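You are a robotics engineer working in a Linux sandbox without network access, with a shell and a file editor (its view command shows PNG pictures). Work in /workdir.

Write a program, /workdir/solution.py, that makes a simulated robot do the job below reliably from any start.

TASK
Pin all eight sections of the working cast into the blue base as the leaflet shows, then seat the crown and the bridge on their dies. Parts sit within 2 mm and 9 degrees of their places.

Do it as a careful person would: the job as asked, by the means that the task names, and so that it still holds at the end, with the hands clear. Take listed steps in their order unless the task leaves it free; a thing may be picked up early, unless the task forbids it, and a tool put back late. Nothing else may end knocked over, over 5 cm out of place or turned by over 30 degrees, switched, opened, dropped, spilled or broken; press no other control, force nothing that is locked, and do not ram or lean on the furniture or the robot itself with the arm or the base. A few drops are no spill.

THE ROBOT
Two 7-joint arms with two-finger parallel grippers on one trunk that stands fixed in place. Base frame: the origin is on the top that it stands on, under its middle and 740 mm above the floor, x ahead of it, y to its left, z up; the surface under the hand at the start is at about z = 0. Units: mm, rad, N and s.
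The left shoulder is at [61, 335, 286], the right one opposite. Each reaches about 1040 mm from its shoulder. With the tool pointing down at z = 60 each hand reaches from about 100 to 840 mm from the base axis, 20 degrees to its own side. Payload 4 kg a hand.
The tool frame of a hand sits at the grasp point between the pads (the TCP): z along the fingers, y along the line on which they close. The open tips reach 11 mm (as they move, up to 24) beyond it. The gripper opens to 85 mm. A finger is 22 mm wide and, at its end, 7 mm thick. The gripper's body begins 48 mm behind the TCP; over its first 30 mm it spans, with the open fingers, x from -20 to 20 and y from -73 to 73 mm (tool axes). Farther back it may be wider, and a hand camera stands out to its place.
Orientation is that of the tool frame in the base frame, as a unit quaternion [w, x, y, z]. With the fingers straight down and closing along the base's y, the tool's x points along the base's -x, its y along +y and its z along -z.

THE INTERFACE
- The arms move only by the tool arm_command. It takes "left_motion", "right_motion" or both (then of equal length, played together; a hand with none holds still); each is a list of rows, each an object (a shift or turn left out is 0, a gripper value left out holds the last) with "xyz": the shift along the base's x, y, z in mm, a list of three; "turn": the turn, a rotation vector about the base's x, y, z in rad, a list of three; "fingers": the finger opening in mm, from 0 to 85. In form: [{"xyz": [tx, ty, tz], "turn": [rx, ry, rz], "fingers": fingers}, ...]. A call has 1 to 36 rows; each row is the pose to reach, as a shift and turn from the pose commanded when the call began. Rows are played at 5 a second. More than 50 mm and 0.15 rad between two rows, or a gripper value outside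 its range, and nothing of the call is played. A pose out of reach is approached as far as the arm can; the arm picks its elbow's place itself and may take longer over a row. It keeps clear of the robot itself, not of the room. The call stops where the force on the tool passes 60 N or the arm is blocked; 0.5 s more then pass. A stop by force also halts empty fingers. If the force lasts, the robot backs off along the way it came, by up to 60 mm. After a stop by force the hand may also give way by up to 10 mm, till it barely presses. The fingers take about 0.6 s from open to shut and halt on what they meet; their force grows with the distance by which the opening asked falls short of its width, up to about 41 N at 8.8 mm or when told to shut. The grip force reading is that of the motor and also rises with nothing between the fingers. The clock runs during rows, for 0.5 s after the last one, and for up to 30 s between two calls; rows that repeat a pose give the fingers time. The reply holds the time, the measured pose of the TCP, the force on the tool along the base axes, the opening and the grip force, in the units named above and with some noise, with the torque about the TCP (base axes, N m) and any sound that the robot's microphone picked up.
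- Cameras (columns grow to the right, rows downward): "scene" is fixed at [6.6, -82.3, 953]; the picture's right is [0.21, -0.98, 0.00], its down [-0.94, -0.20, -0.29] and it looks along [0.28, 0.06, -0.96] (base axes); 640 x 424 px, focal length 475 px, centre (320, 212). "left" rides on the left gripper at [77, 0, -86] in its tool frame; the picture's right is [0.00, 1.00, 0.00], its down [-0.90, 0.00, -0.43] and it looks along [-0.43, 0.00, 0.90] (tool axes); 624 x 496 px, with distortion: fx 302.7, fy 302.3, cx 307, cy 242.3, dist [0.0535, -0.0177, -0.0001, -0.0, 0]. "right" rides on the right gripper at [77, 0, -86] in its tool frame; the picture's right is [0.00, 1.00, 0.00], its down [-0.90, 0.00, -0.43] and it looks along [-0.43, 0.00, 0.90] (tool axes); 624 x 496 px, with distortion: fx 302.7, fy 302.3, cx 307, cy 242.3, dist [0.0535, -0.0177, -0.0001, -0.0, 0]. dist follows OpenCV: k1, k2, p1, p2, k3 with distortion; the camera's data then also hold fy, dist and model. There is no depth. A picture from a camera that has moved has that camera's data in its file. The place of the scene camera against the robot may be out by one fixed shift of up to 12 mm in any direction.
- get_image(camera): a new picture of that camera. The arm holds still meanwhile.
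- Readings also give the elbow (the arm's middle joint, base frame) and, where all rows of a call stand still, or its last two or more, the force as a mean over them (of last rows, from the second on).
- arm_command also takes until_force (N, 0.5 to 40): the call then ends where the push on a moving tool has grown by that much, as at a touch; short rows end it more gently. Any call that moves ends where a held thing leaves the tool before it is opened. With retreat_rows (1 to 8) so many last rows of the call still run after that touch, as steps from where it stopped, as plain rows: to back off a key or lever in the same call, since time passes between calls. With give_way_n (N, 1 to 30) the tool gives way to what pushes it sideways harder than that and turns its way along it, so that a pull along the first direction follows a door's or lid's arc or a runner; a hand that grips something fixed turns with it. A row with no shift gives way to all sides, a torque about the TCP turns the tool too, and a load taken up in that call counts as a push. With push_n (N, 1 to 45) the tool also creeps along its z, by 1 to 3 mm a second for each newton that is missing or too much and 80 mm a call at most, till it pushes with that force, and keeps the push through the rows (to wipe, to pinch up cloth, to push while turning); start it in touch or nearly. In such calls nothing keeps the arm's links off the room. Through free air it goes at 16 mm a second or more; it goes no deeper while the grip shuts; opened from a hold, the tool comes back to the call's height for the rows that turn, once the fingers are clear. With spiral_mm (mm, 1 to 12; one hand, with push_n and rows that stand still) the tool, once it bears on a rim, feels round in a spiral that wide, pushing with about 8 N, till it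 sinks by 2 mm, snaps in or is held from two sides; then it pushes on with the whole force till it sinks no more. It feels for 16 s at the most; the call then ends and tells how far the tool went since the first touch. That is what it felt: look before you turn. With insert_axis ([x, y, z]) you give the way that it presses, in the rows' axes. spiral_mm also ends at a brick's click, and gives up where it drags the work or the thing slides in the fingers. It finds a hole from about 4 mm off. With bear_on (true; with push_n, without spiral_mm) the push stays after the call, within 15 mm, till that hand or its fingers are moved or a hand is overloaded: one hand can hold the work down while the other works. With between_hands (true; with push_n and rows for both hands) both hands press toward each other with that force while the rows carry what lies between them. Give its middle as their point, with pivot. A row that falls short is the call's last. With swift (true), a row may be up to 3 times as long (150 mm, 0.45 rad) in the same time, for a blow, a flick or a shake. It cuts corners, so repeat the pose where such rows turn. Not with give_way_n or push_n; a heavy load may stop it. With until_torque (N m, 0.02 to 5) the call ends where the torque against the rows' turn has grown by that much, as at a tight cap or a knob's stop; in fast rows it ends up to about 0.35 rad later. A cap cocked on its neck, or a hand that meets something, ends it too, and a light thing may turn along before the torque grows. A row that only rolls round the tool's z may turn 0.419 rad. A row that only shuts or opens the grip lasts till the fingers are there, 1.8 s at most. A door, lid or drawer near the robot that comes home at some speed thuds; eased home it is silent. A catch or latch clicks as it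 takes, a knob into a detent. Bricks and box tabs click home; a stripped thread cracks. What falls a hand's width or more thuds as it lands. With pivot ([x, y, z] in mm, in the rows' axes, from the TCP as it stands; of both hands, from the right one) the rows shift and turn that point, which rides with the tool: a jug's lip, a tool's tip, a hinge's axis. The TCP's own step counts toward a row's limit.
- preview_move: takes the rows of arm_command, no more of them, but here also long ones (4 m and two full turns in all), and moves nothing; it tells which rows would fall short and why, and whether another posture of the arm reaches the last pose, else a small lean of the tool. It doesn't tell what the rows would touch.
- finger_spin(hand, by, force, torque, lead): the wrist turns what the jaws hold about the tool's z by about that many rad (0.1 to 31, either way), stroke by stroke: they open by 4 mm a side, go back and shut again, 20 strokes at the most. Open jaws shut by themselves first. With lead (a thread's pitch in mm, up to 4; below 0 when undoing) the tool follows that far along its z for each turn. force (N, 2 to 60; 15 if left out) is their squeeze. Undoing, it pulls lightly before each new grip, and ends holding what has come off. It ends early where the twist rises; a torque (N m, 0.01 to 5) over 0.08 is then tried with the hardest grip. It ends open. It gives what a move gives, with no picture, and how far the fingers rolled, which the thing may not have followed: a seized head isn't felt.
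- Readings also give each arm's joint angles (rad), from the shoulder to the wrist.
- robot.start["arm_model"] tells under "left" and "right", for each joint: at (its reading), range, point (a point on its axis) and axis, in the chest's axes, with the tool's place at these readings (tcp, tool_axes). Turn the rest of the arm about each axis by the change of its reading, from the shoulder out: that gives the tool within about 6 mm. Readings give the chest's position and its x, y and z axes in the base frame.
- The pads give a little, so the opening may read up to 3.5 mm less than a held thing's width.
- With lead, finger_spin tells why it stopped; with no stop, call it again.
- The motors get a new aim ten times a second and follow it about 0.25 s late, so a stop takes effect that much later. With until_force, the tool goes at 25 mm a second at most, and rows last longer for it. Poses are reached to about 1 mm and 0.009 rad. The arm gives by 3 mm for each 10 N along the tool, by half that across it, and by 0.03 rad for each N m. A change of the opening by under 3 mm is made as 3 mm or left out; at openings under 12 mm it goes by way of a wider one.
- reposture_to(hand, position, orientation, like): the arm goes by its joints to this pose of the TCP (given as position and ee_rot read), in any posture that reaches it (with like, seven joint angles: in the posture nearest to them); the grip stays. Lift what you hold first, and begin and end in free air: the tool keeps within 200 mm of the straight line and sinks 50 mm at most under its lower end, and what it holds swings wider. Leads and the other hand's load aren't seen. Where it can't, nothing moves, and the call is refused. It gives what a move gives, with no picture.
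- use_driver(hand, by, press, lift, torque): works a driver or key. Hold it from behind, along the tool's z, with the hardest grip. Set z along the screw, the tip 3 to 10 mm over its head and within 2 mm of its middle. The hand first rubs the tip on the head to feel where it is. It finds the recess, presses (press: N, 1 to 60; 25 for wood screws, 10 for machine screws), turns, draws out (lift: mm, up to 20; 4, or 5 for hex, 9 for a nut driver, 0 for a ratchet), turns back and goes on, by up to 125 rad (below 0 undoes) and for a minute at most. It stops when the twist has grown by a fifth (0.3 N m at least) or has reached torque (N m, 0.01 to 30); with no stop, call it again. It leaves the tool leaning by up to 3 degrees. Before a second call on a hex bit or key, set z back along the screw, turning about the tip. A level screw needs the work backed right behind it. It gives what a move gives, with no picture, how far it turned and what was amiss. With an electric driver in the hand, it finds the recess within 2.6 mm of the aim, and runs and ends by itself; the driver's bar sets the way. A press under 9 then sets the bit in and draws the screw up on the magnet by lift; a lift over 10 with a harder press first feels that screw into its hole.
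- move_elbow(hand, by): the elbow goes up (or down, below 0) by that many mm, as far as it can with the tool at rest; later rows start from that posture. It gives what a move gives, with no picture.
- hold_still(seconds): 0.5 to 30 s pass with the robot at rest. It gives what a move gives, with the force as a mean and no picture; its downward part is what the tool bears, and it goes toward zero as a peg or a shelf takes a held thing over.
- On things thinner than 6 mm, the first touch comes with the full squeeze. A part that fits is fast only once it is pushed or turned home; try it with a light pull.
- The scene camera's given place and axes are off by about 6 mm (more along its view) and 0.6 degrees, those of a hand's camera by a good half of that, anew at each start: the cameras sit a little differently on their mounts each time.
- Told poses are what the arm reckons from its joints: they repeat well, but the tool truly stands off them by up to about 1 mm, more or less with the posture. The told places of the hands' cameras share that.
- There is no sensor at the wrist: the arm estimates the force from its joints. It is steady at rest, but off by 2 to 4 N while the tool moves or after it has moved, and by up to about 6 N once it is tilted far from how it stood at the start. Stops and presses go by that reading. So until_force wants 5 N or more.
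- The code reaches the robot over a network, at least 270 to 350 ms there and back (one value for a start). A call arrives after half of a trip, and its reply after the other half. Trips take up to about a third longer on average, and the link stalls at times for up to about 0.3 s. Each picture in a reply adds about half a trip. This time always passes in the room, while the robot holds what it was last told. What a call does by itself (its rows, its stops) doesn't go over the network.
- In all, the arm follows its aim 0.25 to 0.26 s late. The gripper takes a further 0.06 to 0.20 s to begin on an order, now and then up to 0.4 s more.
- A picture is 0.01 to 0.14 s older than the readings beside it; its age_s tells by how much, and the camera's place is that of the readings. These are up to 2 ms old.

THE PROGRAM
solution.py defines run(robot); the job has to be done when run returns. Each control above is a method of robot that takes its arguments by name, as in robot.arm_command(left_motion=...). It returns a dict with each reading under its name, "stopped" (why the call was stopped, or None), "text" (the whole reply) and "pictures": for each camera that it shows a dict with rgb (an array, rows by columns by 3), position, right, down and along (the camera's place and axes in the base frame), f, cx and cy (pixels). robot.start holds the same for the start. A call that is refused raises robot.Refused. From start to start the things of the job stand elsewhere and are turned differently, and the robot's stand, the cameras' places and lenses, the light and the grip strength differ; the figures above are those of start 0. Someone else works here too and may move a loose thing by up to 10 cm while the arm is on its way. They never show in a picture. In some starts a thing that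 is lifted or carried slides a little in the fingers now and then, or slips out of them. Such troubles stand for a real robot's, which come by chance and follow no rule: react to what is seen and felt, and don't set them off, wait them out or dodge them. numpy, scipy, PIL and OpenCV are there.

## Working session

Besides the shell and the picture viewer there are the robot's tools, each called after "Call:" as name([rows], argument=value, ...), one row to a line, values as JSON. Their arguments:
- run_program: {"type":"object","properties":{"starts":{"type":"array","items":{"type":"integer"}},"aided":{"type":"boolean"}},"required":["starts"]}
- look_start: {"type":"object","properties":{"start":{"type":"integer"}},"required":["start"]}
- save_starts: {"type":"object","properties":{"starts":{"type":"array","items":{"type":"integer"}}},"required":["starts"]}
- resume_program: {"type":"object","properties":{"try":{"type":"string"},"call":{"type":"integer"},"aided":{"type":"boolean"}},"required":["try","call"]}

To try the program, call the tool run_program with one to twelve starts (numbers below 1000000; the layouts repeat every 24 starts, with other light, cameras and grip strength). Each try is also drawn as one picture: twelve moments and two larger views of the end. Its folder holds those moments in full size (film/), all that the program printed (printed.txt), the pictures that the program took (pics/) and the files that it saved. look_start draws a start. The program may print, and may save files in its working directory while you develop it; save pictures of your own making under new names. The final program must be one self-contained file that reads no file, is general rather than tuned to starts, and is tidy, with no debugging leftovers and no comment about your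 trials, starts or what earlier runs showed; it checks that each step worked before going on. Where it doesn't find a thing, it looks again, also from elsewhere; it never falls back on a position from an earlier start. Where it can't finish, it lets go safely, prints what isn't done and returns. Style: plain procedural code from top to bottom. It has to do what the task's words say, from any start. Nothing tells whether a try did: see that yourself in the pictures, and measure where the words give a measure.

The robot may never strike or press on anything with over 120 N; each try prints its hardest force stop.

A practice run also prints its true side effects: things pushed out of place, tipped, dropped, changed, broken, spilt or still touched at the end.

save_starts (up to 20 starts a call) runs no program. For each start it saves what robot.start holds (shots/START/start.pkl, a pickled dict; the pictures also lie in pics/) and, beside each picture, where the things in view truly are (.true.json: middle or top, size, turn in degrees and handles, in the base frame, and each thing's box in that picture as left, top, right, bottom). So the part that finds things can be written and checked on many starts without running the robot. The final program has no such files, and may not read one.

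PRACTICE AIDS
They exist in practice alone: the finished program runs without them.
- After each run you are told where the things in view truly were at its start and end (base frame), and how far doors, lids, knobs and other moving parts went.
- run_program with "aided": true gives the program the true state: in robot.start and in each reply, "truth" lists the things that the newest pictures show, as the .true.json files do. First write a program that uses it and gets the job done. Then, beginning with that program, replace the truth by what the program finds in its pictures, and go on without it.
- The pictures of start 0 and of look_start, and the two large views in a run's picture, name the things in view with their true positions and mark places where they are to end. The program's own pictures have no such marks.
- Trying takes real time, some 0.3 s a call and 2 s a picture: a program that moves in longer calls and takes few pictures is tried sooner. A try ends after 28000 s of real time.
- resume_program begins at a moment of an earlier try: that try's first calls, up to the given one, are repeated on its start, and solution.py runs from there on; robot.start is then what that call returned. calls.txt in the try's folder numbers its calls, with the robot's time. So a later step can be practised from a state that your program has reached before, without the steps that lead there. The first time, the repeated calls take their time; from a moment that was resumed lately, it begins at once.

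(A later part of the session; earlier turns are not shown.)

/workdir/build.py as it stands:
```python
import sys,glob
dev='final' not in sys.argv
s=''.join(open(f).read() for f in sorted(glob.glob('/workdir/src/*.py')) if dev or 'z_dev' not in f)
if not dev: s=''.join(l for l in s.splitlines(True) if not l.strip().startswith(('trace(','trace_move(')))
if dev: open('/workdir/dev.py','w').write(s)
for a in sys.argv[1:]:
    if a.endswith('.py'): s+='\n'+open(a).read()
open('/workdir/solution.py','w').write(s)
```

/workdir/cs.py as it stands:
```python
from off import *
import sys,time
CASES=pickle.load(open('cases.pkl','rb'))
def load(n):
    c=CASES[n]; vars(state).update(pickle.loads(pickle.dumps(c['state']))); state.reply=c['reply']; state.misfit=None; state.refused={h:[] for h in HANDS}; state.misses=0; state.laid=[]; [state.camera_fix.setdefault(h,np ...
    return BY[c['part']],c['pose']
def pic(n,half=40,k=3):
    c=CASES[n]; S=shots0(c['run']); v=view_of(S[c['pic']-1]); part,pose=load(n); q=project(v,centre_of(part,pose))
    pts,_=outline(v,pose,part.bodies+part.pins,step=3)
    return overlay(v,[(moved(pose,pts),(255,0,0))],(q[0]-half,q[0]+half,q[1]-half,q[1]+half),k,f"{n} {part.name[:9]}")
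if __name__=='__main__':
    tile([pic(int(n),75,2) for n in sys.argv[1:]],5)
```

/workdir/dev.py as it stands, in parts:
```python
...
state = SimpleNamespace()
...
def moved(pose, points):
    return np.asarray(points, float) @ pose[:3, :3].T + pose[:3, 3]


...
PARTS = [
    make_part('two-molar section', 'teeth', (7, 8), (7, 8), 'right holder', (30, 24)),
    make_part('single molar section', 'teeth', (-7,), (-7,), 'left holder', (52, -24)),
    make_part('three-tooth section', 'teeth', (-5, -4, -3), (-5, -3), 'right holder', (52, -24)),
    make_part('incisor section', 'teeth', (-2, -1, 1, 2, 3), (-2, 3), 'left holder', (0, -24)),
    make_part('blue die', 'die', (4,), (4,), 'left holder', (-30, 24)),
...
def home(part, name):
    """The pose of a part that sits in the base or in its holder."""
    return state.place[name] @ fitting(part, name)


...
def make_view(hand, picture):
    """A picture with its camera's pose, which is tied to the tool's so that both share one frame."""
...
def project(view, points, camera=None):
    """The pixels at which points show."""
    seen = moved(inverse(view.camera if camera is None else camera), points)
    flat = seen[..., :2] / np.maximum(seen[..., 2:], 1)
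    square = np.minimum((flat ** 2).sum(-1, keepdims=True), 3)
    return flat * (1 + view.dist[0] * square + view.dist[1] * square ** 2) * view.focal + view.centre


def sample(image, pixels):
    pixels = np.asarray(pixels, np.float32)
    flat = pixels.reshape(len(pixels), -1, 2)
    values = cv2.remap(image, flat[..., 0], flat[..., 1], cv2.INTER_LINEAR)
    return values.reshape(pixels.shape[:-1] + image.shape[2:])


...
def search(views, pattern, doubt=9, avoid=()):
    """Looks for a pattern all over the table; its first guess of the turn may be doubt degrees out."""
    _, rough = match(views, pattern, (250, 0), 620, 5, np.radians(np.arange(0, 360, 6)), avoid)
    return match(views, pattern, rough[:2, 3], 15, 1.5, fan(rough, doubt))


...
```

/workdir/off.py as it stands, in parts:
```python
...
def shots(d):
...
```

```bash
cd /workdir && python rec.py 032 '' 520 2>&1 | cut -c1-640
```

```text
76 red die  drop[ 265 2 -288 3 28 2 s0.6 s0.28 s0.26! #64L 73 [330 -513 7] 90 -70 T[327 -515 7] r5.7! rf0.76 rf0.74 in6.5 r2.9 in4.7
76 crown  drop [ 172 -148 136 ] LOST s0.32! #88L 69 [192  -34 3] 180 -147 T[192 -34 4] RELAY r9.5 rf0.66 rf0.71 s0.36! #96L 79 [193 -458 5] 95 -4 T[193 -459 6] l7.6 RELAY l5.7 rf0.66 rf0.77! s0.41! #104L 82 [276 -289 3] 0 -39 T[277 -289 4] l2.3! rf0.77 rf0.89 in-0.1
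76 bridge  drop [ 282 -388 136 ] LOST s0.65 s0.25 s0.17! #117L 69 [280 -408 31] 6 -11 T[280 -408 32] r2.9 in0.3
77 crown  drop [ 194 -155 136 ] LOST s0.41!! #69L 66 [184  -154 3] 0 177 T[185 -155 4] l5.1! rf0.79 rf0.79 in0.5
77 bridge  drop [ 225 -277 136 ] LOST s0.65 s0.44 s0.29! #85L 65 [216 -302 21] 0 -46 T[217 -302 22] l2.7! rf0.86 rf0.92 in-0.1
78 blue die  drop [241 87 136 ] LOST s0.23! #44L 53 [242 138 27 ] 1 -104 T[242 139 23] l1.8 in0.9
78 crown  drop [249 -70 147 ] LOST s0.25 s0.08! #75L 76 [233 -36 3] 180 -145 T[233 -38 4] RELAY RELAY RELAY SWEEP s0.32! #81L 69 [267 -31 3] 180 -146 T[267 -32 4] RELAY l9.5! rf0.74 rf0.6 s0.26! #89L 69 [335  219 3] 180 -40 T? RELAY l7.7! rf0.57 rf0.55! s0.32! #97L 62 [337 220 5] 95 34 T[337 221 5] RELAY l2.9 rf1.0 rf0.92 s0.28! #105L 77 [334 208 3] 180 -91 T? RELAY r6.3 rf0.69 rf0.68! refused s0.58 s0.42 #112L 3 False T[253 -410 4]! #115L 79 [253 -409 3] 180 90 T[253 -410 4] RELAY l6.4 RELAY RELAY r7.1 rf0.76 rf0.79 s0.14! …6] r6.5 rf0.42 rf0.76 in-0.3 r2.3 in-0.0
78 bridge  drop[105 8 -70 3 42 9] [ s0.63 s0.46 s0.3! #181L 67 [122 -161 23] 89 -80 T[123 -163 24] RELAY l7.4 rf0.65 rf0.66 s0.64 s0.52 s0.38! #189L 44 [315 102 4] 3 -3 T[315 103 4] l2.9 rf0.45 rf0.4 in0.3
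80 toothless section  drop [ 244 -229 133 ] LOST s0.5! #46L 72 [254  -186 69] 108 -49 T[257 -184 71] GAVE
80 green die  drop [ 243 -209 136 ] LOST s0.64 s0.5! #54L 67 [171 -48 24] 89 -180 T[171 -52 25] RELAY l7.5! rf0.74 rf0.77 s0.68! #62L 66 [333 237 5] 90 87 T[336 237 6] r5.3 rf0.62 rf0.68 in10.8 in11.1 in8.3 NOT! s0.43 s0.4! #80L 31 [252 -185 68] 111 -44 T[165 -22 23] GAVE
80 red die  drop [ 267 -222 136 ] LOST s0.67 s0.62 s0.43! #88L 57 [164 -22 26] 1 -75 T[311 -268 8] r1.9! rf0.68 rf0.66 in12.9 in12.8 in12.9 in13.0 in14.9 in15.2 in12.6 in10.9 s0.39! #112L 39 [335 99 19] 1 101 T[311 -268 8] r1.8! rf0.37 rf0.51 in14.9 in15.0 in15.1 in15.2 in15.1 in14.9 in12.7 in15.0 s0.35! #136L 47 [334 98 19] 1 -83 T[311 -268 8] r1.8! rf0.42 rf0.52 in14.1 in14.0 in19.2 in19.0 in11.5 in19.1 in19.0 in17.8 s0.61! #160L 69 [296 98 7] 90 -80 T[311 -268 8] RELAY r7.0! rf0.64 rf0.63 s0.69! #168L 61 [332 98 5] 89 165  …14.0 in12.5 in11.6 in11.1 in6.1 NOT GAVE
81 crown  drop[306 9 226 136 3] [ LOST! refused s0.42! refused #111L 77 [314 254 3] 0 -154 T[314 254 4] r2.7! refused l2.9 rf0.94 rf0.86 in-0.4
81 bridge  drop[ 273 6 -288 9 31 9 s0.52 s0.32 s0.13! #135L 48 [283 -289 3] 0 39 T[283 -288 4] l4.7! rf0.48 rf0.45 in-0.2
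82 three-tooth section  drop [ 243 -526 200 ] LOST! s0.78 s0.51 s0.35! #34L 59 [162 -517 7] 105 -60 T[160 -519 8] RELAY r5.0 rf0.44 rf0.56 s0.78! #42L 57 [334 239 7] 105 -136 T[332 241 8] r6.1 rf0.61 rf0.63 in5.2
82 crown  drop[ 188 8 -211 3 147 9 LOST! s0.45! #109L 69 [175 -232 4] 180 -144 T[176 -232 4] RELAY l9.2 rf0.71 rf0.78 s0.29! #117L 7 [328 113 3] 180 146 T? RELAY l8.0! rf0.44 rf0.41 s0.31! #125L 69 [332 246 3] 180 1 T[333 247 4] RELAY l8.8!! l9.1!! l9.4!! RELAY l8.8 rf0.7 rf0.67! s0.35! #133L 64 [333 241 5] 97 52 T[334 241 6] RELAY l3.5!! l3.8!! l4.1!! l4.3!! l4.3!! l3.1 rf0.56 rf0.61 s0.28! #141L 75 [333 125 3] 180 179 T[333 126 4] RELAY r6.7 rf0.53 rf0.55! s0.19! #148L 73 [164 100 3] 180 4 T[164 101 4] RELAY l7.4 rf0.68 r …in5.7 in5.7 in6.2 in5.4 in6.0 in6.0 GAVE
82 bridge  drop [ 249 -229 136 ] LOST s0.63 s0.6 s0.54! #190L 3 False T[270 -311 4]! #193L 75 [269 -310 3] 179 123 T[270 -311 4] RELAY r7.9 rf0.51 rf0.51 s0.63 s0.35 s0.25! #201L 83 [343 244 4 ] 178 130 T[344 244 4] RELAY r6.2 rf0.55 rf0.45 s0.63 s0.38 s0.24! #209L 49 [322 233  3] 0 42 T[323 233 4] r3.1! rf0.6 rf0.56 in6.9 in8.2 in2.8
83 two-molar section  drop[ 283 2 -186 9 135 5 LOST s0.72 s0.12! #21L 61 [291 -228 11] 89 -88 T[291 -232 11] RELAY l3.7 rf0.59 rf0.54 s0.74! #29L 52 [417 -376 11] 91 -108 T[415 -373 11] r4.1 rf0.6 rf0.62 in6.4 NOT! s0.75 s0.37! #43L 64 [302 -390 31] 5 168 T[304 -389 27] r0.9 in6.8 NOT! s0.7! #57L 67 [283  -186 79] 1 -139 T[283 -186 74] l1.4 rf0.68 rf0.76 in0.5
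83 crown  drop [ 221 -150 136 ] LOST s0.42 s0.22!! #112L 72 [215 -123 3] 180 34 T[216 -124 4] GAVE
83 bridge  drop [ 258 -243 136 ] LOST s0.65 s0.37 s0.35! #120L 65 [363 -340 3] 0 68 T[364 -340 4] r2.7 rf0.63 rf0.58 in-0.1
84 single molar section  drop [ 217 -135 136 ] LOST s0.71! #26L 52 [134 -163 5] 90 -180 T[134 -159 5] RELAY l1.8 rf0.58 rf0.63 s0.72! #34L 58 [333 -230 5] 90 -106 T[331 -228 5] RELAY r5.5 rf0.64 rf0.67 s0.72! #42L 63 [84 126 5] 90 56 T[90 125 6] r4.7! rf0.6 rf0.65 in5.9 r1.3 in12.1 s0.7 s0.69 s0.58! #62L 3 False T[247 -181 67]! #65L 6 [250 -179 67] 91 16 T[247 -181 67] RELAY r1.2 rf0.61 rf0.72! s0.69 s0.33! #73L 57 [419 -429 5] 89 -98 T[420 -435 5] l5.1 rf0.83 rf0.76 in6.6 NOT! s0.66 s0.64 s0.3! #89L 3 False T[150 -77 5]! #92L 3 False T[1 … -77 5]! #143L 3 False T[150 -77 5] GAVE
84 red die  drop [ 233 -156 136 ] LOST s0.68 s0.49 s0.46! #233L 77 [246 -168 67] 91 146 T[248 -166 67] RELAY l2.2! rf0.81 rf0.85 s0.66 s0.55 s0.43! #241L 71 [246 -168 67] 91 152 T[248 -166 67] RELAY r2.7 rf0.84 rf0.82 s0.72 s0.65 s0.58!! #249L 3 False T[248 -166 67]! #252L 77 [246 -168  67] 90 161 T[248 -166 67] RELAY r2.1! rf0.79 rf0.83 s0.72 s0.65 s0.58! #260L 3 False T[248 -166 67]! #263L 77 [246 -168  67] 90 157 T[248 -166 67] RELAY r2.3 rf0.75 rf0.78 s0.72 s0.64 s0.55! #271L 3 False T[248 -166 67]! #274L 78 [246 -168  67 …0 T[360 -428 5] r5.4 rf0.85 rf0.83 in8.5
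85 green die  drop[241 1 12 9 61 9] [ LOST! s0.62! #54L 49 [240 12 26] 1 67 T[241 14 23] l1.8!! l1.8 in14.7 in3.7
85 crown  drop [ 247 -106 136 ] LOST s0.12! #77L 66 [310  -201 5] 96 143 T[310 -201 5] RELAY RELAY RELAY SWEEP! s0.19 s0.14! #83L 62 [299 -226 5] 116 144 T[299 -226 5] SWEEP! s0.21 s0.15! #89L 68 [290 -240 3] 0 -101 T[291 -240 5] SWEEP s0.17 s0.15! #95L 69 [297 -228 3] 0 109 T[298 -229 5] SWEEP! s0.19 s0.14! #101L 76 [288 -242 3] 0 -171 T[289 -243 5] SWEEP s0.35! #107L 65 [310 -222 3] 0 160 T[311 -222 5] l4.3 rf0.83 rf0.0 in4.6 in0.4! NOT!! #123L 43 [249 -171  88] 73 101 T[250 -171 88] l5.2! rf0.62 rf0.55 in5.3 in4.6 in5.7  …] r6.3 rf0.96 rf0.88 in-0.0 r2.3! in-0.5
85 bridge  drop[ 249 -281 9 52 8 LOST s0.54 s0.51 s0.37! #187L 74 [240 -288 4] 179 38 T[241 -288 4] RELAY r7.5 rf0.52 rf0.54 s0.52 s0.28! #195L 78 [237 170 4] 179 174 T[238 171 4] RELAY l7.6 rf0.44 rf0.42 s0.47 s0.26 s0.21! #203L 82 [237 181 4 ] 177 -87 T[237 181 4] RELAY l8.4 rf0.52 rf0.58 s0.47 s0.41 s0.34!! #211L 3 False T[149 -161 6]! #214L 5 [149 -160 5] 82 -79 T[149 -161 6] RELAY l6.6 rf0.6 rf0.5 s0.56 s0.3 s0.19! #222L 43 [333 103  3] 0 1 T[334 104 4] l3.1! rf0.56 rf0.56 in0.5
86 crown  drop[ 276 5 -115 7 136 9 LOST! s0.44! #111L 59 [351 -179 3] 180 -20 T[352 -180 4] RELAY r4.0 rf0.41 rf0.56! s0.3! #119L 54 [350 -179 3] 180 15 T[352 -180 4] RELAY r4.0 rf0.4 rf0.44! s0.29! #127L 53 [350 -179 3] 180 -140 T[352 -180 4] RELAY r8.8!! r7.6 rf0.63 rf0.7 s0.32! #135L 65 [103 152 5] 96 -6 T[105 153 5] RELAY r4.0!! r4.2!! r4.5!! r4.5!! r3.1! rf0.64 rf0.56 s0.28! #143L 7 [204 236 3] 180 93 T[205 237 4] RELAY r8.8 rf0.69 rf0.68 GAVE
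86 bridge  drop [ 227 -223 136 ] LOST s0.62 s0.35 s0.33! #153L 5 [125 -187  3] 0 -71 T[127 -187 4] l3.8 rf0.61 rf0.75 in-0.1 l2.5! in-0.2
87 two-molar section  drop [ 269 -232 132 ] LOST s0.69! #21L 67 [369 10 7] 96 -43 T[365 8 7] RELAY r1.9! rf0.69 rf0.78 s0.78! #29L 54 [256 240 7 ] 99 45 T[253 244 8] r4.8 rf0.73 rf0.74 in6.6 NOT! s0.68! #43L 63 [268 -232 79] 1 177 T[269 -231 75] l1.4! r1.5! r2.2! rf0.79 rf0.88 in0.2
87 crown  drop [ 208 -150 136 ] LOST s0.4 s0.09! #94L 53 [207 -152 3] 0 -155 T[207 -152 4] RELAY RELAY RELAY SWEEP s0.4!! #99L 74 [233 -135 3] 0 25 T[233 -135 4] l5.4! rf0.56 rf0.62 in-0.3 l2.3 in0.0
87 bridge  drop [ 252 -250 136 ] LOST s0.52 s0.51 s0.27! #117L 71 [288 -264 4 ] 179 30 T[288 -264 4] RELAY r7.5! r8.4 rf0.38 rf0.43 s0.61 s0.34 s0.32! #125L 83 [253 251 4 ] 178 -150 T[253 252 4] RELAY l7.1 rf0.63 rf0.42 s0.66 s0.52 s0.37! #133L 6 [359  172 3] 1 -115 T[359 173 4] l2.6!! l2.6 rf0.55 rf0.72 in0.1
88 blue die  drop[ 269 9 -324 9 136 2 LOST s0.66! #66L 69 [255 -287 3] 90 -179 T[254 -284 4] RELAY l3.3! l3.3 rf0.67 rf0.69 s0.64 s0.33! #74L 68 [222 -287 4 ] 90 -135 T[219 -285 4] r7.7 rf0.71 rf0.79 in8.1 l2.9 in-0.1
88 red die  drop [ 315 -245 136 ] LOST s0.67! #102L 73 [277 -241 5] 90 -11 T[276 -245 5] RELAY r12. rf0.67 rf0.07 s0.66! #109L 82 [227  -299 5] 90 -29 T[226 -302 5] RELAY l3.7 rf0.7 rf0.77 s0.67 s0.29 s0.28! #117L 77 [278 -401 5] 90 10 T[278 -405 5] l5.8 rf0.89 rf0.77 in6.9 l2.3! in4.8
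88 crown  drop [ 226 -157 136 ] LOST s0.43! #138L 69 [-0 -170 3] 180 6 T? RELAY l2.9! rf0.54 rf0.64 s0.6 s0.49 #146L 3 False T[222 -288 4] #149L 83 [221 -287 3] 0 -90 T[222 -288 4] l2.9 rf0.35 rf0.28 in4.7 in4.8 in4.9 in4.8 in4.8 in4.8 in4.9 in4.9! #173L 3 False T[227 -155 87]!! #179L 3 False T[227 -155 87]!! s0.33 s0.29 s0.09 #185L 3 False T[227 -155 87]! #188L 3 False T[227 -155 87]! #190L 3 False T[227 -155 87]! #193L 3 False T[227 -155 87]!! #199L 3 False T[227 -155 87] GAVE
88 bridge  drop [ 262 -202 136 ] LOST s0.64 s0.57 s0.46! #206L 63 [237  -330 5] 96 -25 T[238 -329 6] RELAY l6.4 rf0.68 rf0.58 s0.65 s0.25 s0.19! #214L 63 [417  -429 3] 0 -136 T[417 -429 4] r2.5! rf0.61 rf0.7 in0.1
```

```bash
cd /workdir && python build.py && cat > t63.py <<'E'
import os; os.environ['OMP_NUM_THREADS']='1'
import dev,glob,sys
from dev import *
from PIL import Image
def load(s):
    vars(state).update(s['state']); state.reply=s['reply']; return make_view(s['hand'],s['picture'])
if __name__=='__main__':
  dev.trace=lambda *a:None
  crown=PARTS[8]; tiles=[]
  for d in sorted(glob.glob('runs/031_start*'))[:12]:
    S=pickle.load(open(d+'/shots.pkl','rb')); got=[]
    for s in S[-16:]:
        if s['state']['where']['crown'] in('base',None) and s['by']=='views_from' and s['state']['where']['bridge']=='base':
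            v=load(s); pose=home(crown,'base'); g=np.stack(np.meshgrid(np.arange(-8,8,.125),np.arange(-8,8,.125),[21.5]),-1)[:,:,0]
            got.append(sample(v.rgb,project(v,moved(pose,g))))
    tiles.append(got[-3:])
  T=[t for t in tiles if len(t)==3]
  im=np.vstack([np.hstack([t[k] for t in T[:9]]) for k in range(3)])
  mean=np.mean([x for t in T for x in t],0); 
  row=np.hstack([cv2.resize(x,None,fx=2,fy=2) for x in (mean,mean[::-1,::-1],128+3*(mean-mean[::-1,::-1]))]); row=np.pad(row,((0,0),(0,im.shape[1]-row.shape[1]),(0,0)))
  Image.fromarray(np.vstack([im,row]).clip(0,255).astype(np.uint8)).save('v/a.png')
E
python t63.py
```

```text
(no output)
```

View /workdir/v/a.png

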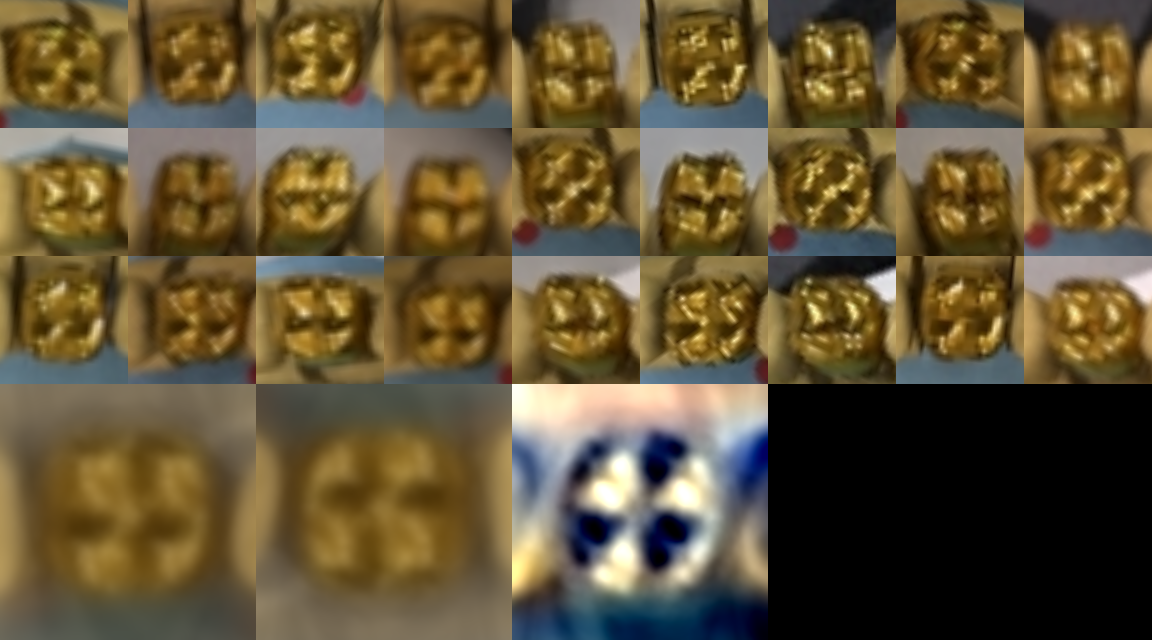

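```bash
cd /workdir && cat > crop.py <<'E'
"""crop.py RUN start,pic,x,y,z ... : three views ending at pic, cut round a point"""
from t63 import *
dev.trace=lambda *a:None; rows=[]
for a in sys.argv[2:]:
    n,pic,x,y,z=map(int,a.split(',')); S=pickle.load(open(f'runs/{sys.argv[1]}_start{n}/shots.pkl','rb')); t=[]
    for s in S[pic-2:pic+1]:
        v=load(s); c=project(v,np.array([[x,y,z]],float))[0]
        im=cv2.resize(cv2.getRectSubPix(s['picture']['rgb'],(190,110),tuple(map(float,c))),None,fx=2,fy=2,interpolation=cv2.INTER_CUBIC)
        cv2.putText(im,f'{n} #{pic}',(4,14),0,.5,(255,0,0),1); t.append(im)
    rows.append(np.hstack(t))
Image.fromarray(np.vstack(rows)).save('v/a.png')
E
python crop.py 032 80,46,257,-184,71 84,89,150,-77,5 84,233,248,-166,67 83,112,216,-124,4 88,149,222,-288,4
```

```text
(no output)
```

View /workdir/v/a.png

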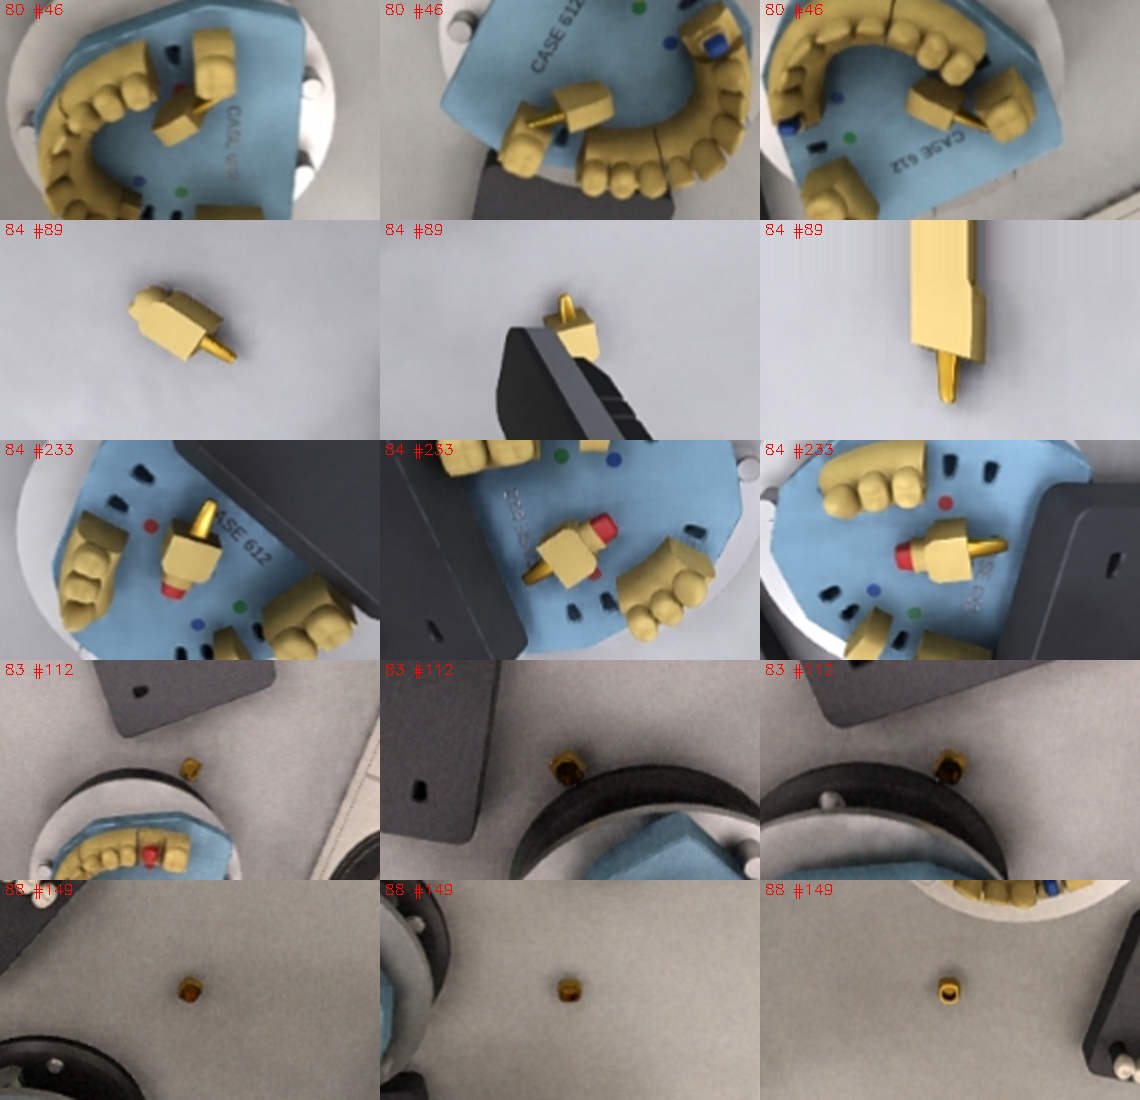

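```bash
cd /workdir && awk '/===== single/,/===== three/' runs/032_start84/log.txt | grep -v -e ' pic ' -e 'preview ok' -e ' base ' | awk '/RELAY/{n++} n>=3' | grep -v ' mv .* gap 85' | cut -c1-170 | head -90
```

```text
 868.7 RELAY 6.43 [ 420. -440.    6.] [ 1. -0.  0.] 0 0.0 [5.2  4.63 5.4  5.17  inf]
 868.7 plan 1.23 right [-1.    0.   -0.03] [20.89  0.02  5.43] 14.6 0.0
 899.6     mv r [ 247.3 -181.   188.6] [-0.3  0.1  0.1] F [-3.6, -1.3, -0.2] gap 70.6 0.0  
 899.6 refit [-0.03  1.15 -0.01] 0.61
 901.5     mv r [ 247.3 -181.   188.6] [-0.3  0.1  0.1] F [-3.4, -1.4, -0.2] gap 22.7 0.0  
 902.8     mv r [ 247.8 -179.6  183. ] [ 0.2  0.3 -0.5] F [-1.5, 1.4, 0.9] gap 22.7 0.1  
 906.0     mv r [ 247.8 -179.8  124.4] [ 0.2  0.1 -0. ] F [-2.3, -0.1, -0.2] gap 22.7 0.1  
 906.0 refit [-0.04 -0.14  0.12] 0.72
 907.7     mv r [ 247.8 -179.8  119.3] [ 0.5  0.3 -0.3] F [-3.9, 0.5, 0.7] gap 22.7 0.0  
 909.9     mv r [ 245.4 -181.    88.3] [-0.6 -0.3 -0.3] F [-2.4, 2.5, -0.9] gap 22.7 0.0  
 911.2     mv r [ 245.7 -180.8   88.5] [-0.3 -0.1 -0.1] F [-4.3, 0.2, -2.1] gap 16.9 0.0  
 912.6     mv r [ 245.7 -180.7   88.5] [-0.3 -0.  -0.1] F [-4.3, 0.2, -1.8] gap 14.8 15.2  
 914.6     mv r [ 247.  -180.2  117.9] [-0.1  0.   0.3] F [-2.8, 1.8, -0.7] gap 14.8 15.2  
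 918.6     mv r [ 419.8 -434.7   56.1] [-0.  -0.3 -0.2] F [-3.0, 0.8, -1.3] gap 14.8 15.2  
 923.9     mv r [ 419.7 -434.1   26.9] [-0.1  0.3  4.6] F [-1.9, 0.9, 1.9] gap 14.8 16.0 TOUCH 
 925.6     mv r [ 419.7 -434.1   26.8] [-0.1  0.3 -0.1] F [-1.8, 0.9, 1.5] gap 15.8 0.0  
 926.8     mv r [ 419.7 -434.1   26.7] [-0.1  0.3 -0.2] F [-1.9, 0.7, 1.5] gap 20.9 0.0  
 928.4     mv r [ 419.7 -433.4   66.6] [-0.2 -0.3 -0.3] F [-1.7, 0.3, -0.8] gap 20.9 0.0  
 928.4 preview right hand would fall short: row 7 (row 7: joint 6, 7 at its end (1 is at the shoulder); short by 1.0 mm and 0.087 rad; another posture of the arm reaches 
 931.6     mv r [ 419.2 -433.   380.4] [-0.7  0.2  0.4] F [-3.3, -0.6, -0.6] gap 20.9 0.1  
 944.4     mv r [ 419.7 -430.   379.8] [ 0.  -0.7 -0.2] F [-3.3, 1.1, -0.1] gap 20.9 0.1  
 946.5     mv r [ 419.1 -429.2  243.3] [-0.6  0.1 -0.7] F [-3.2, 0.6, 0.7] gap 20.9 0.1  
 963.6 spot [ 420.68 -431.33    5.  ] 0.69
 963.6 spot [ 159.68 -680.33    5.  ] 0.33
 963.6 preview right hand would fall short: row 6, 7, 8 (row 6: joint 6, 7 at its end (1 is at the shoulder); short by 1.0 mm and 0.838 rad; another posture of the arm re
1000.1 LOOSE 0.57 (array([ 419.7, -429.1,    5.6]), 89, -98)
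1000.1 plan 5.17 left [-0.53  0.   -0.85] [17.2   0.02 20.92] 14.6 5.6000000000000005
1035.2     mv l [ 420.3 -389.2  106.6] [-0.2 -0.3 -0.1] F [1.4, 2.7, -0.3] gap 70.6 0.0  
1035.2 refit [ 0.25 -0.53  0.1 ] 0.83
1037.1     mv l [ 420.3 -389.1  106.5] [-0.2 -0.2 -0.2] F [1.4, 2.8, -0.3] gap 22.3 0.1  
1038.3     mv l [ 421.1 -389.6  101.7] [ 0.3 -0.3  0. ] F [1.4, 2.8, -1.3] gap 22.3 0.1  
1041.6     mv l [ 420.9 -389.    42.8] [0.1 0.3 0. ] F [1.3, 2.4, 0.1] gap 22.3 0.1  
1041.6 refit [-0.1  -0.15  0.03] 0.76
1043.3     mv l [ 420.3 -394.    40.3] [-0.5 -0.4  0.2] F [0.3, 2.0, -1.7] gap 22.3 0.0  
1045.5     mv l [ 419.3 -419.3   22.9] [-0.9  0.3 -0.3] F [1.0, 2.0, -2.2] gap 22.3 0.0  
1046.8     mv l [ 420.6 -419.4   23.4] [0.4 0.2 0.2] F [1.9, 3.2, -0.7] gap 16.6 0.0  
1048.2     mv l [ 420.6 -419.4   23.3] [0.4 0.2 0.1] F [2.0, 3.3, -0.6] gap 14.8 16.3  
1050.2     mv l [ 420.4 -398.4   40.4] [-0.3  0.3 -0.4] F [1.6, 2.5, -1.3] gap 14.8 16.8  
1054.6     mv l [ 171.9 -121.1   82.7] [ 0.3  0.7 -0.5] F [-2.6, 0.6, -0.3] gap 14.8 16.0  
1054.6 held [-0.12  0.21  0.01] [ 0.06  0.24 -0.56] 0.6 0.49
1054.6 locate left holder [ 0.   -0.07  0.01] -0.25 0.05 0.05
1056.9     mv l [ 172.2 -122.1   68.9] [ 0.3 -0.1 -0.1] F [-2.2, 0.0, -0.1] gap 14.8 16.0  
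1056.9 locate left holder [-0.15 -3.37 -0.  ] -0.28 0.07 0.03
1056.9 locate left holder [-0.08 -3.28 -0.03] -0.34 0.05 0.05
1061.0     mv l [ 171.8 -122.2  190. ] [-0.2 -0.2  1. ] F [-2.7, 0.1, -1.6] gap 14.8 15.8  
1061.0 locate left holder [114.5  104.32   0.03] 14.56 0.01 0.07
1063.8     mv l [ 171.8 -121.1   68.1] [-0.2  0.9 -0.9] F [-1.7, 0.3, -1.3] gap 14.8 16.1  
1065.0     mv l [ 171.4 -122.4   66.4] [-0.5 -0.4  0.4] F [-2.7, -0.8, 1.2] gap 14.8 15.8  
1070.0     mv l [ 172.2 -122.2   45.6] [ 0.3 -0.2  0.1] F [-3.0, -1.1, -0.2] gap 14.8 15.6  
1070.0 LEFT single molar section [-0.  0.] 6.6 [0.36 0.21 6.56]
1071.6     mv l [ 172.2 -122.2   45.6] [ 0.3 -0.2  0.1] F [-3.0, -1.1, 0.0] gap 15.8 0.1  
1072.9     mv l [ 172.2 -122.2   45.5] [ 0.3 -0.2 -0. ] F [-2.9, -1.1, 0.1] gap 20.9 0.0  
1074.5     mv l [ 179.5 -141.7   79.3] [-0.2  0.1 -0.1] F [-2.9, -0.6, -2.1] gap 20.9 0.1  
1075.9     mv l [ 179.4 -141.6   79.1] [-0.2  0.2 -0.2] F [-3.0, -0.7, -2.0] gap 70.6 0.2  
1075.9 locate left holder [-0.36  0.43  0.03] -0.02 0.01 0.06
1075.9 sitting single molar section 1 [0.11 0.12 0.07 0.06 0.03]
1082.5     mv l [ 166.7 -107.4  136.1] [0.7 0.1 0.1] F [-1.9, 0.2, -1.0] gap 70.6 0.0  
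1083.7     mv l [ 165.5 -105.5  135.7] [ 0.2  0.2 -0.3] F [-0.8, 0.5, -0.6] gap 70.6 0.0  
1100.6 sitting single molar section 4 [0.04 0.04 0.03 0.03 0.04]
1100.6 NOT SEATED
1100.6 preview left hand would fall short: row 6, 7, 8 (row 6: joint 6, 7 at its end (1 is at the shoulder); short by 1.0 mm and 1.03 rad; another posture of the arm reac
1136.2 spot [271.32 -77.68   5.  ] 0.66
1136.2 spot [319.32 -86.68   5.  ] 0.64
1136.2 spot [ 379.32 -158.68    5.  ] 0.3
1136.2 preview left hand would fall short: row 7, 8, 9 (row 7: joint 6, 7 at its end (1 is at the shoulder); short by 4.0 mm and 1.082 rad; another posture of the arm rea
1174.5 LOOSE 0.3 False
1174.5 preview left hand would fall short: row 7, 8, 9, 10 (row 7: joint 6, 7 at its end (1 is at the shoulder); short by 2.0 mm and 1.292 rad; another posture of the arm
1216.6 LOOSE 0.3 False
1216.6 preview left hand would fall short: row 7, 8, 9, 10 (row 7: joint 7 at its end (1 is at the shoulder); short by 3.0 mm and 1.536 rad; another posture of the arm re
1259.1 LOOSE 0.3 False
1259.1 preview left hand would fall short: row 8, 9, 10 (row 8: joint 6, 7 at its end (1 is at the shoulder); short by 3.0 mm and 1.169 rad; another posture of the arm re
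1298.8 LOOSE 0.3 False
1298.8 sitting single molar section 3 [0.04 0.03 0.03 0.02 0.07]
1298.8 preview left hand would fall short: row 7, 8, 9 (row 7: joint 6, 7 at its end (1 is at the shoulder); short by 2.0 mm and 1.292 rad; another posture of the arm rea
1334.8 spot [271.88 -77.48   5.  ] 0.67
1334.8 spot [322.88 -95.48   5.  ] 0.63
1334.8 spot [ 322.88 -125.48    5.  ] 0.33
1334.8 preview left hand would fall short: row 7, 8, 9 (row 7: joint 6, 7 at its end (1 is at the shoulder); short by 3.0 mm and 1.047 rad; another posture of the arm rea
1373.8 LOOSE 0.3 False
1373.8 preview left hand would fall short: row 7, 8, 9, 10 (row 7: joint 6, 7 at its end (1 is at the shoulder); short by 1.0 mm and 1.309 rad; another posture of the arm
1416.2 LOOSE 0.3 False
1416.2 preview left hand would fall short: row 6, 7, 8, 9 (row 6: joint 6, 7 at its end (1 is at the shoulder); short by 1.0 mm and 1.623 rad; another posture of the arm 
1460.0 LOOSE 0.3 False
1460.0 preview left hand would fall short: row 7, 8, 9 (row 7: joint 6, 7 at its end (1 is at the shoulder); short by 2.0 mm and 1.274 rad; another posture of the arm rea
1504.3 LOOSE 0.3 False
1504.3 sitting single molar section 3 [0.04 0.04 0.02 0.02 0.06]
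1504.3 preview left hand would fall short: row 7, 8, 9, 10, 11 (row 7: joint 7 at its end (1 is at the shoulder); short by 7.0 mm and 1.885 rad; another posture of the ar
1540.5 spot [  91.92 -571.35    5.  ] 0.56
1540.5 spot [160.92 -94.35  22.98] 0.48
1540.5 spot [310.92 -67.35   5.  ] 0.46
```

```bash
cd /workdir && awk '/===== single/,/===== three/' runs/032_start84/log.txt | grep -v -e ' pic ' -e 'preview ok' -e ' base ' | awk '/RELAY/{n++} n==2 && /LOOSE/{m=1} m && n==2' | grep -v ' mv .* gap 85' | cut -c1-150 | sed -n '14,62p'
```

```text
 634.9     mv r [ 59.8 132.8  49.7] [-0.3  0.3  0.4] F [-2.1, -0.4, 0.3] gap 14.8 16.1  
 640.0     mv r [143.9 -54.8 135.8] [ 0.   0.2 -0.2] F [-2.9, -1.6, -1.4] gap 14.8 15.8  
 642.0     mv r [157.9 -86.   80.3] [ 0.   0.2 -0.3] F [-4.0, 1.2, -0.4] gap 14.8 15.8  
 642.0 held [-0.21  0.07  0.  ] [-0.63  0.11  1.11] 0.56 0.53
 642.0 locate left holder [-0.52  0.36  1.08] 0.07 0.6 0.1
 644.3     mv r [158.6 -85.1  67.4] [ 0.4  0.3 -0. ] F [-2.6, -0.8, 0.6] gap 14.8 15.9  
 644.3 locate left holder [0.28 0.11 0.71] -0.09 0.49 0.1
 646.5     mv r [158.4 -85.8  63.9] [ 0.  -0.2 -0.2] F [-3.0, 1.3, 2.5] gap 14.8 15.3  
 651.7     mv r [158.3 -85.7  43. ] [-0.1 -0.1 -0.6] F [-2.0, -0.9, 0.5] gap 14.8 16.0  
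 651.7 LEFT single molar section [-0.  0.] 5.9 [ 0.09 -0.09  5.97]
 653.2     mv r [158.2 -85.6  43. ] [-0.2  0.  -0.6] F [-1.9, -0.4, 0.6] gap 16.9 0.0  
 654.5     mv r [158.2 -85.6  43. ] [-0.2  0.  -0.6] F [-2.1, -0.3, 0.5] gap 20.9 0.1  
 656.1     mv r [147.9 -57.6  70. ] [-0.   0.1 -0.3] F [-1.7, 0.0, -1.1] gap 20.9 0.1  
 657.5     mv r [147.7 -57.5  70.1] [-0.2  0.2 -0.1] F [-1.6, 0.1, -1.0] gap 69.8 0.0  
 657.5 locate left holder [-0.23 -0.09  0.76] -0.11 0.55 0.56
 657.5 sitting single molar section 1 [0.19 0.26 0.18 0.13 0.27]
 664.0     mv r [159.8 -87.9 135.9] [ 0.7 -0.  -0.1] F [-3.0, 1.2, -0.1] gap 69.8 0.1  
 667.2     mv r [ 165.3 -104.9  136.2] [-0.3  0.4  0.2] F [-1.4, 1.5, 0.4] gap 69.8 0.1  
 686.0 sitting single molar section 4 [0.37 0.33 0.25 0.17 0.19]
 686.0 plan 1.32 right [ 0.  0. -1.] [-0.02  0.02 25.95] 14.6 0.0
 693.7     mv r [ 165.4 -105.9  144.5] [-0.2 -0.4 -0.1] F [-1.5, 0.3, -1.9] gap 69.8 0.1  
 693.7 locate left holder [ 0.4  -0.17  0.  ] 0.08 0.53 0.5
 695.9     mv r [ 165.4 -105.9  144.4] [-0.2 -0.4 -0.2] F [-1.5, 0.2, -2.2] gap 22.0 0.0  
 697.1     mv r [ 165.3 -105.8  139.7] [-0.4 -0.   0.1] F [-3.2, -0.1, -0.1] gap 22.0 0.2  
 700.3     mv r [ 165.3 -105.2   79.8] [-0.4  0.6 -0.2] F [-1.0, -1.2, 0.3] gap 22.0 0.1  
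 700.3 locate left holder [-0.24 -0.34  0.  ] 0.02 0.5 0.5
 702.3     mv r [ 165.4 -105.6   74.5] [ 0.1  0.1 -0.5] F [-3.3, 0.1, 0.1] gap 22.0 0.1  
 704.5     mv r [ 164.8 -105.1   44. ] [-0.5  0.6  0. ] F [-2.9, 0.8, 0.8] gap 22.0 0.1  
 705.8     mv r [ 165.  -105.2   44.2] [-0.3  0.5  0.2] F [-2.8, 0.7, 0.8] gap 15.8 0.0  
 707.7     mv r [ 164.9 -105.1   44.8] [-0.4  0.6  0.8] F [-3.2, 0.4, 2.6] gap 14.8 16.5  
 709.3     mv r [ 165.6 -105.8   60.1] [ 0.3 -0.1  0.1] F [-2.1, 0.4, -2.9] gap 14.8 16.9  
 712.6     mv r [ 234. -145.  133.] [-0.1 -0.2  0.2] F [-2.1, 0.1, -2.1] gap 14.4 16.3  
 714.3     mv r [ 277.4 -142.7  132.2] [ 0.2 -0.2 -0.7] F [-1.6, -0.3, 1.7] gap 14.4 15.6  
 714.3 held [-3.26 -0.   -0.2 ] [ 0.01 -8.87 -0.05] 0.48 0.73
 716.6     mv r [ 247.8 -161.1  132.7] [-0.2  0.6  0. ] F [-1.1, -0.2, -0.2] gap 14.4 16.2  
 724.4     mv r [ 248.  -161.3   96.4] [0.  0.4 1.8] F [-3.1, -1.5, 0.3] gap 14.4 16.5 TOUCH 
 725.6     mv r [ 247.7 -161.7  101.6] [-0.3  0.   0.2] F [-1.0, -0.3, 1.4] gap 14.4 16.4  
 728.7     mv r [ 247.9 -161.3   96.5] [-0.1  0.4  1.9] F [-1.2, 0.6, 1.5] gap 14.4 16.5 TOUCH 
 728.7 felt [-3.2 -3.1]
 730.2     mv r [ 277.6 -142.6  132.4] [ 0.3 -0.1 -0.3] F [-3.9, 1.7, -0.7] gap 14.4 16.4  
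 730.2 held [-0.43 -0.01 -0.01] [ 0.   -0.46 -0.07] 0.53 0.54
 731.9     mv r [ 232.7 -146.2  115.4] [ 0.3  0.5 -0.1] F [-2.6, -0.2, 1.4] gap 14.4 16.8  
 733.6     mv r [ 232.4 -147.6  112.8] [-0.4 -0.2  0.3] F [-1.5, 1.3, -0.9] gap 14.4 16.9  
 738.3     mv r [ 233.6 -146.4   97.6] [ 0.8  1.  14.1] F [-1.9, -0.1, 0.7] gap 14.4 16.9 TOUCH 
 738.3 LEFT single molar section [-0.  0.] 12.1 [-1.31 -0.15 12.07]
 739.9     mv r [ 232.8 -147.1  129.8] [0.  0.3 0.3] F [-1.0, -0.5, 2.0] gap 14.4 16.4  
 741.1     mv r [ 232.9 -147.2  129.7] [0.1 0.2 0.2] F [-1.1, -0.3, 2.1] gap 14.4 16.8  
 742.7     mv r [ 268.4 -154.4  128.9] [ 0.  -0.5 -0.7] F [-2.8, 0.1, 1.0] gap 14.4 16.8  
 742.7 held [-0.69 -0.02 -1.26] [ -0.01 -23.85   0.04] 0.57 0.54
```

```bash
cd /workdir && cat mkcases.py t50.py t56.py; python - <<'E'
import glob,re
for d in sorted(glob.glob('runs/03[12]_start*')):
    L=open(d+'/log.txt').read().split('===== crown')
    if len(L)<2: continue
    L=L[1].split('=====')[0].split('\n'); o=[]; w=None
    for l in L:
        m=re.search(r'plan .*\] (\S+) \S+$',l)
        if m: w=m.group(1); first=True
        m=re.search(r'gap (\S+) (\S+)',l)
        if m and w and first and float(m.group(2))>8: o.append(f'{w}:{m.group(1)}'); first=False
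    print(d[5:8],d[-2:],' '.join(o))
E
```

```text
from off import *
import sys,re,os
def job(d):
    L=open(d+'/log.txt').read().split('\n'); S=pickle.load(open(d+'/shots.pkl','rb')); out=[]; pic=0; part=None
    for l in L:
        w=l[7:].strip()
        if w.startswith('====='): part=BY.get(w[6:])
        elif w.startswith('pic'): pic=int(w.split()[1])
        elif w.startswith('LOOSE') and part and 'False' not in w:
            c=np.array([float(x) for x in re.search(r'\[(.*?)\]',w).group(1).replace(',',' ').split()])
            t=next((t for s in S[pic::-1][:3] for t in s['truth'] or [] if KEY[part.name] in t['name']),None)
            if t and np.linalg.norm(c-t['centre'])<9 and not any(o['part']==part.name and np.linalg.norm(o['c']-c)<5 for o in out):
                sh=[s for s in S[pic-2:pic+1] if s['by']=='views_from']
                views=[view_of(s) for s in sh]
                pose=loose_pose(views,part,c)
                if pose is not None: out.append(dict(run=os.path.basename(d),part=part.name,c=c,pose=pose,state=sh[-1]['state'],pic=pic,reply=sh[-1]['reply']))
    return out
if __name__=='__main__':
    import multiprocessing as mp
    R=sum(mp.Pool(2).map(job,sorted(glob.glob('runs/'+sys.argv[1]+'*')),1),[])
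    old=[c for c in pickle.load(open('cases.pkl','rb')) if not c['run'].startswith(sys.argv[1])] if os.path.exists('cases.pkl') else []
    pickle.dump(old+R,open('cases.pkl','wb'))
    for n,c in enumerate(old+R): print(n,c['run'],c['part'],c['c'],c['pose'][2,:3].round(2),c['pic'])
"""Loose finder on all recorded cap falls."""
from off import *
import sys,re,os
def events(d,kinds):
    L=open(d+'/log.txt').read().split('\n'); pic=0; part=None; out=[]
    for l in L:
        w=l[7:].strip()
        if w.startswith('====='): part=BY.get(w[6:])
        elif w.startswith('pic'): pic=int(w.split()[1])
        elif w.startswith('LOOSE') and part and part.kind in kinds and 'False' not in w: out.append((d,part.name,pic))
    return out
def job(e):
    d,name,n=e; S=shots0(d); sh=[s for s in S[n-2:n+1] if s['by']=='views_from']; part=BY[name]
    t=next((tr(s,name) for s in sh if tr(s,name)),None)
    if not t or 'mount' not in sh[0]['state']: return ''
    try:
        views=[view_of(s) for s in sh]; state.misfit=None; state.last=None
        for v in views: v.camera=state.place['base']@inverse(base_seen(v))@v.camera
        pose=loose_pose(views,part,np.array(t['centre']))
    except Exception as x: return f'{d[5:]} {x!r}'
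    if pose is None: return f"{d[5:8]}/{d[14:]}#{n}{name[0]} none/{t['tilt']}"
    tl=np.degrees(np.arccos(pose[2,2])); bad=abs(tl-t['tilt'])>12
    return f"{d[5:8]}/{d[14:]}#{n}{name[0]} {tl:.0f}/{t['tilt']},{np.degrees(wrapped(yaw_of(pose)-np.radians(t['yaw']))):.0f},{LOG[-1].split()[2]}"+'!!'*int(bad)
if __name__=='__main__':
    import multiprocessing as mp
    E=[e for d in sorted(glob.glob('runs/02[3-9]*')+glob.glob('runs/03*')) if os.path.exists(d+'/log.txt') for e in events(d,sys.argv[1:])]
    R=[r for r in mp.Pool(2).map(job,E,1) if r]; print('; '.join(R)); print(len(R),sum('!!' in r for r in R))
from cs import *
for n in sys.argv[1:]:
    part,src=load(int(n)); t=time.time(); R=sweeps(part,src)
    print(n,centre_of(part,src).round(),len(R),[(round(c,1),h[0],p[0][:3,3].round(),p[-1][:3,3].round(),p[0][:3,2].round(1)) for c,h,p in R[:1]],round(time.time()-t))
    points=moved(src,part.whole[::5])
031 64 11.7:11.5
031 65 11.7:11.5
031 66 11.7:11.5
031 67 11.7:11.5
031 68 
031 69 11.7:11.6
031 70 11.7:11.5
031 71 11.7:11.6
031 73 
031 74 11.7:11.5
031 75 11.7:11.5
031 79 11.7:11.8
032 76 11.7:11.5 10.5:10.8 10.9:10.8 11.7:11.5
032 77 11.7:11.5 11.2:10.8
032 78 11.7:11.6 12.4:13.5 10.5:11.6 11.7:11.6 11.7:11.6 11.7:11.6 11.0:10.9 11.0:10.9 10.9:10.9 11.7:11.6
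032 81 11.7:0.0 11.6:0.0 11.7:0.0
032 82 11.7:11.5 11.4:0.0 11.7:11.5 11.9:11.1 10.8:10.7 10.8:10.7 11.7:10.7 11.7:11.5 11.7:11.5 11.6:11.5 11.7:11.5
032 83 11.7:11.5
032 84 
032 85 11.7:0.0 11.0:11.6
032 86 11.7:11.5 11.5:12.5 10.5:11.5 11.7:11.5 10.9:10.8
032 87 11.7:11.6 10.5:10.9 11.7:11.6
032 88 11.7:11.5 11.7:11.5 11.7:10.8
```

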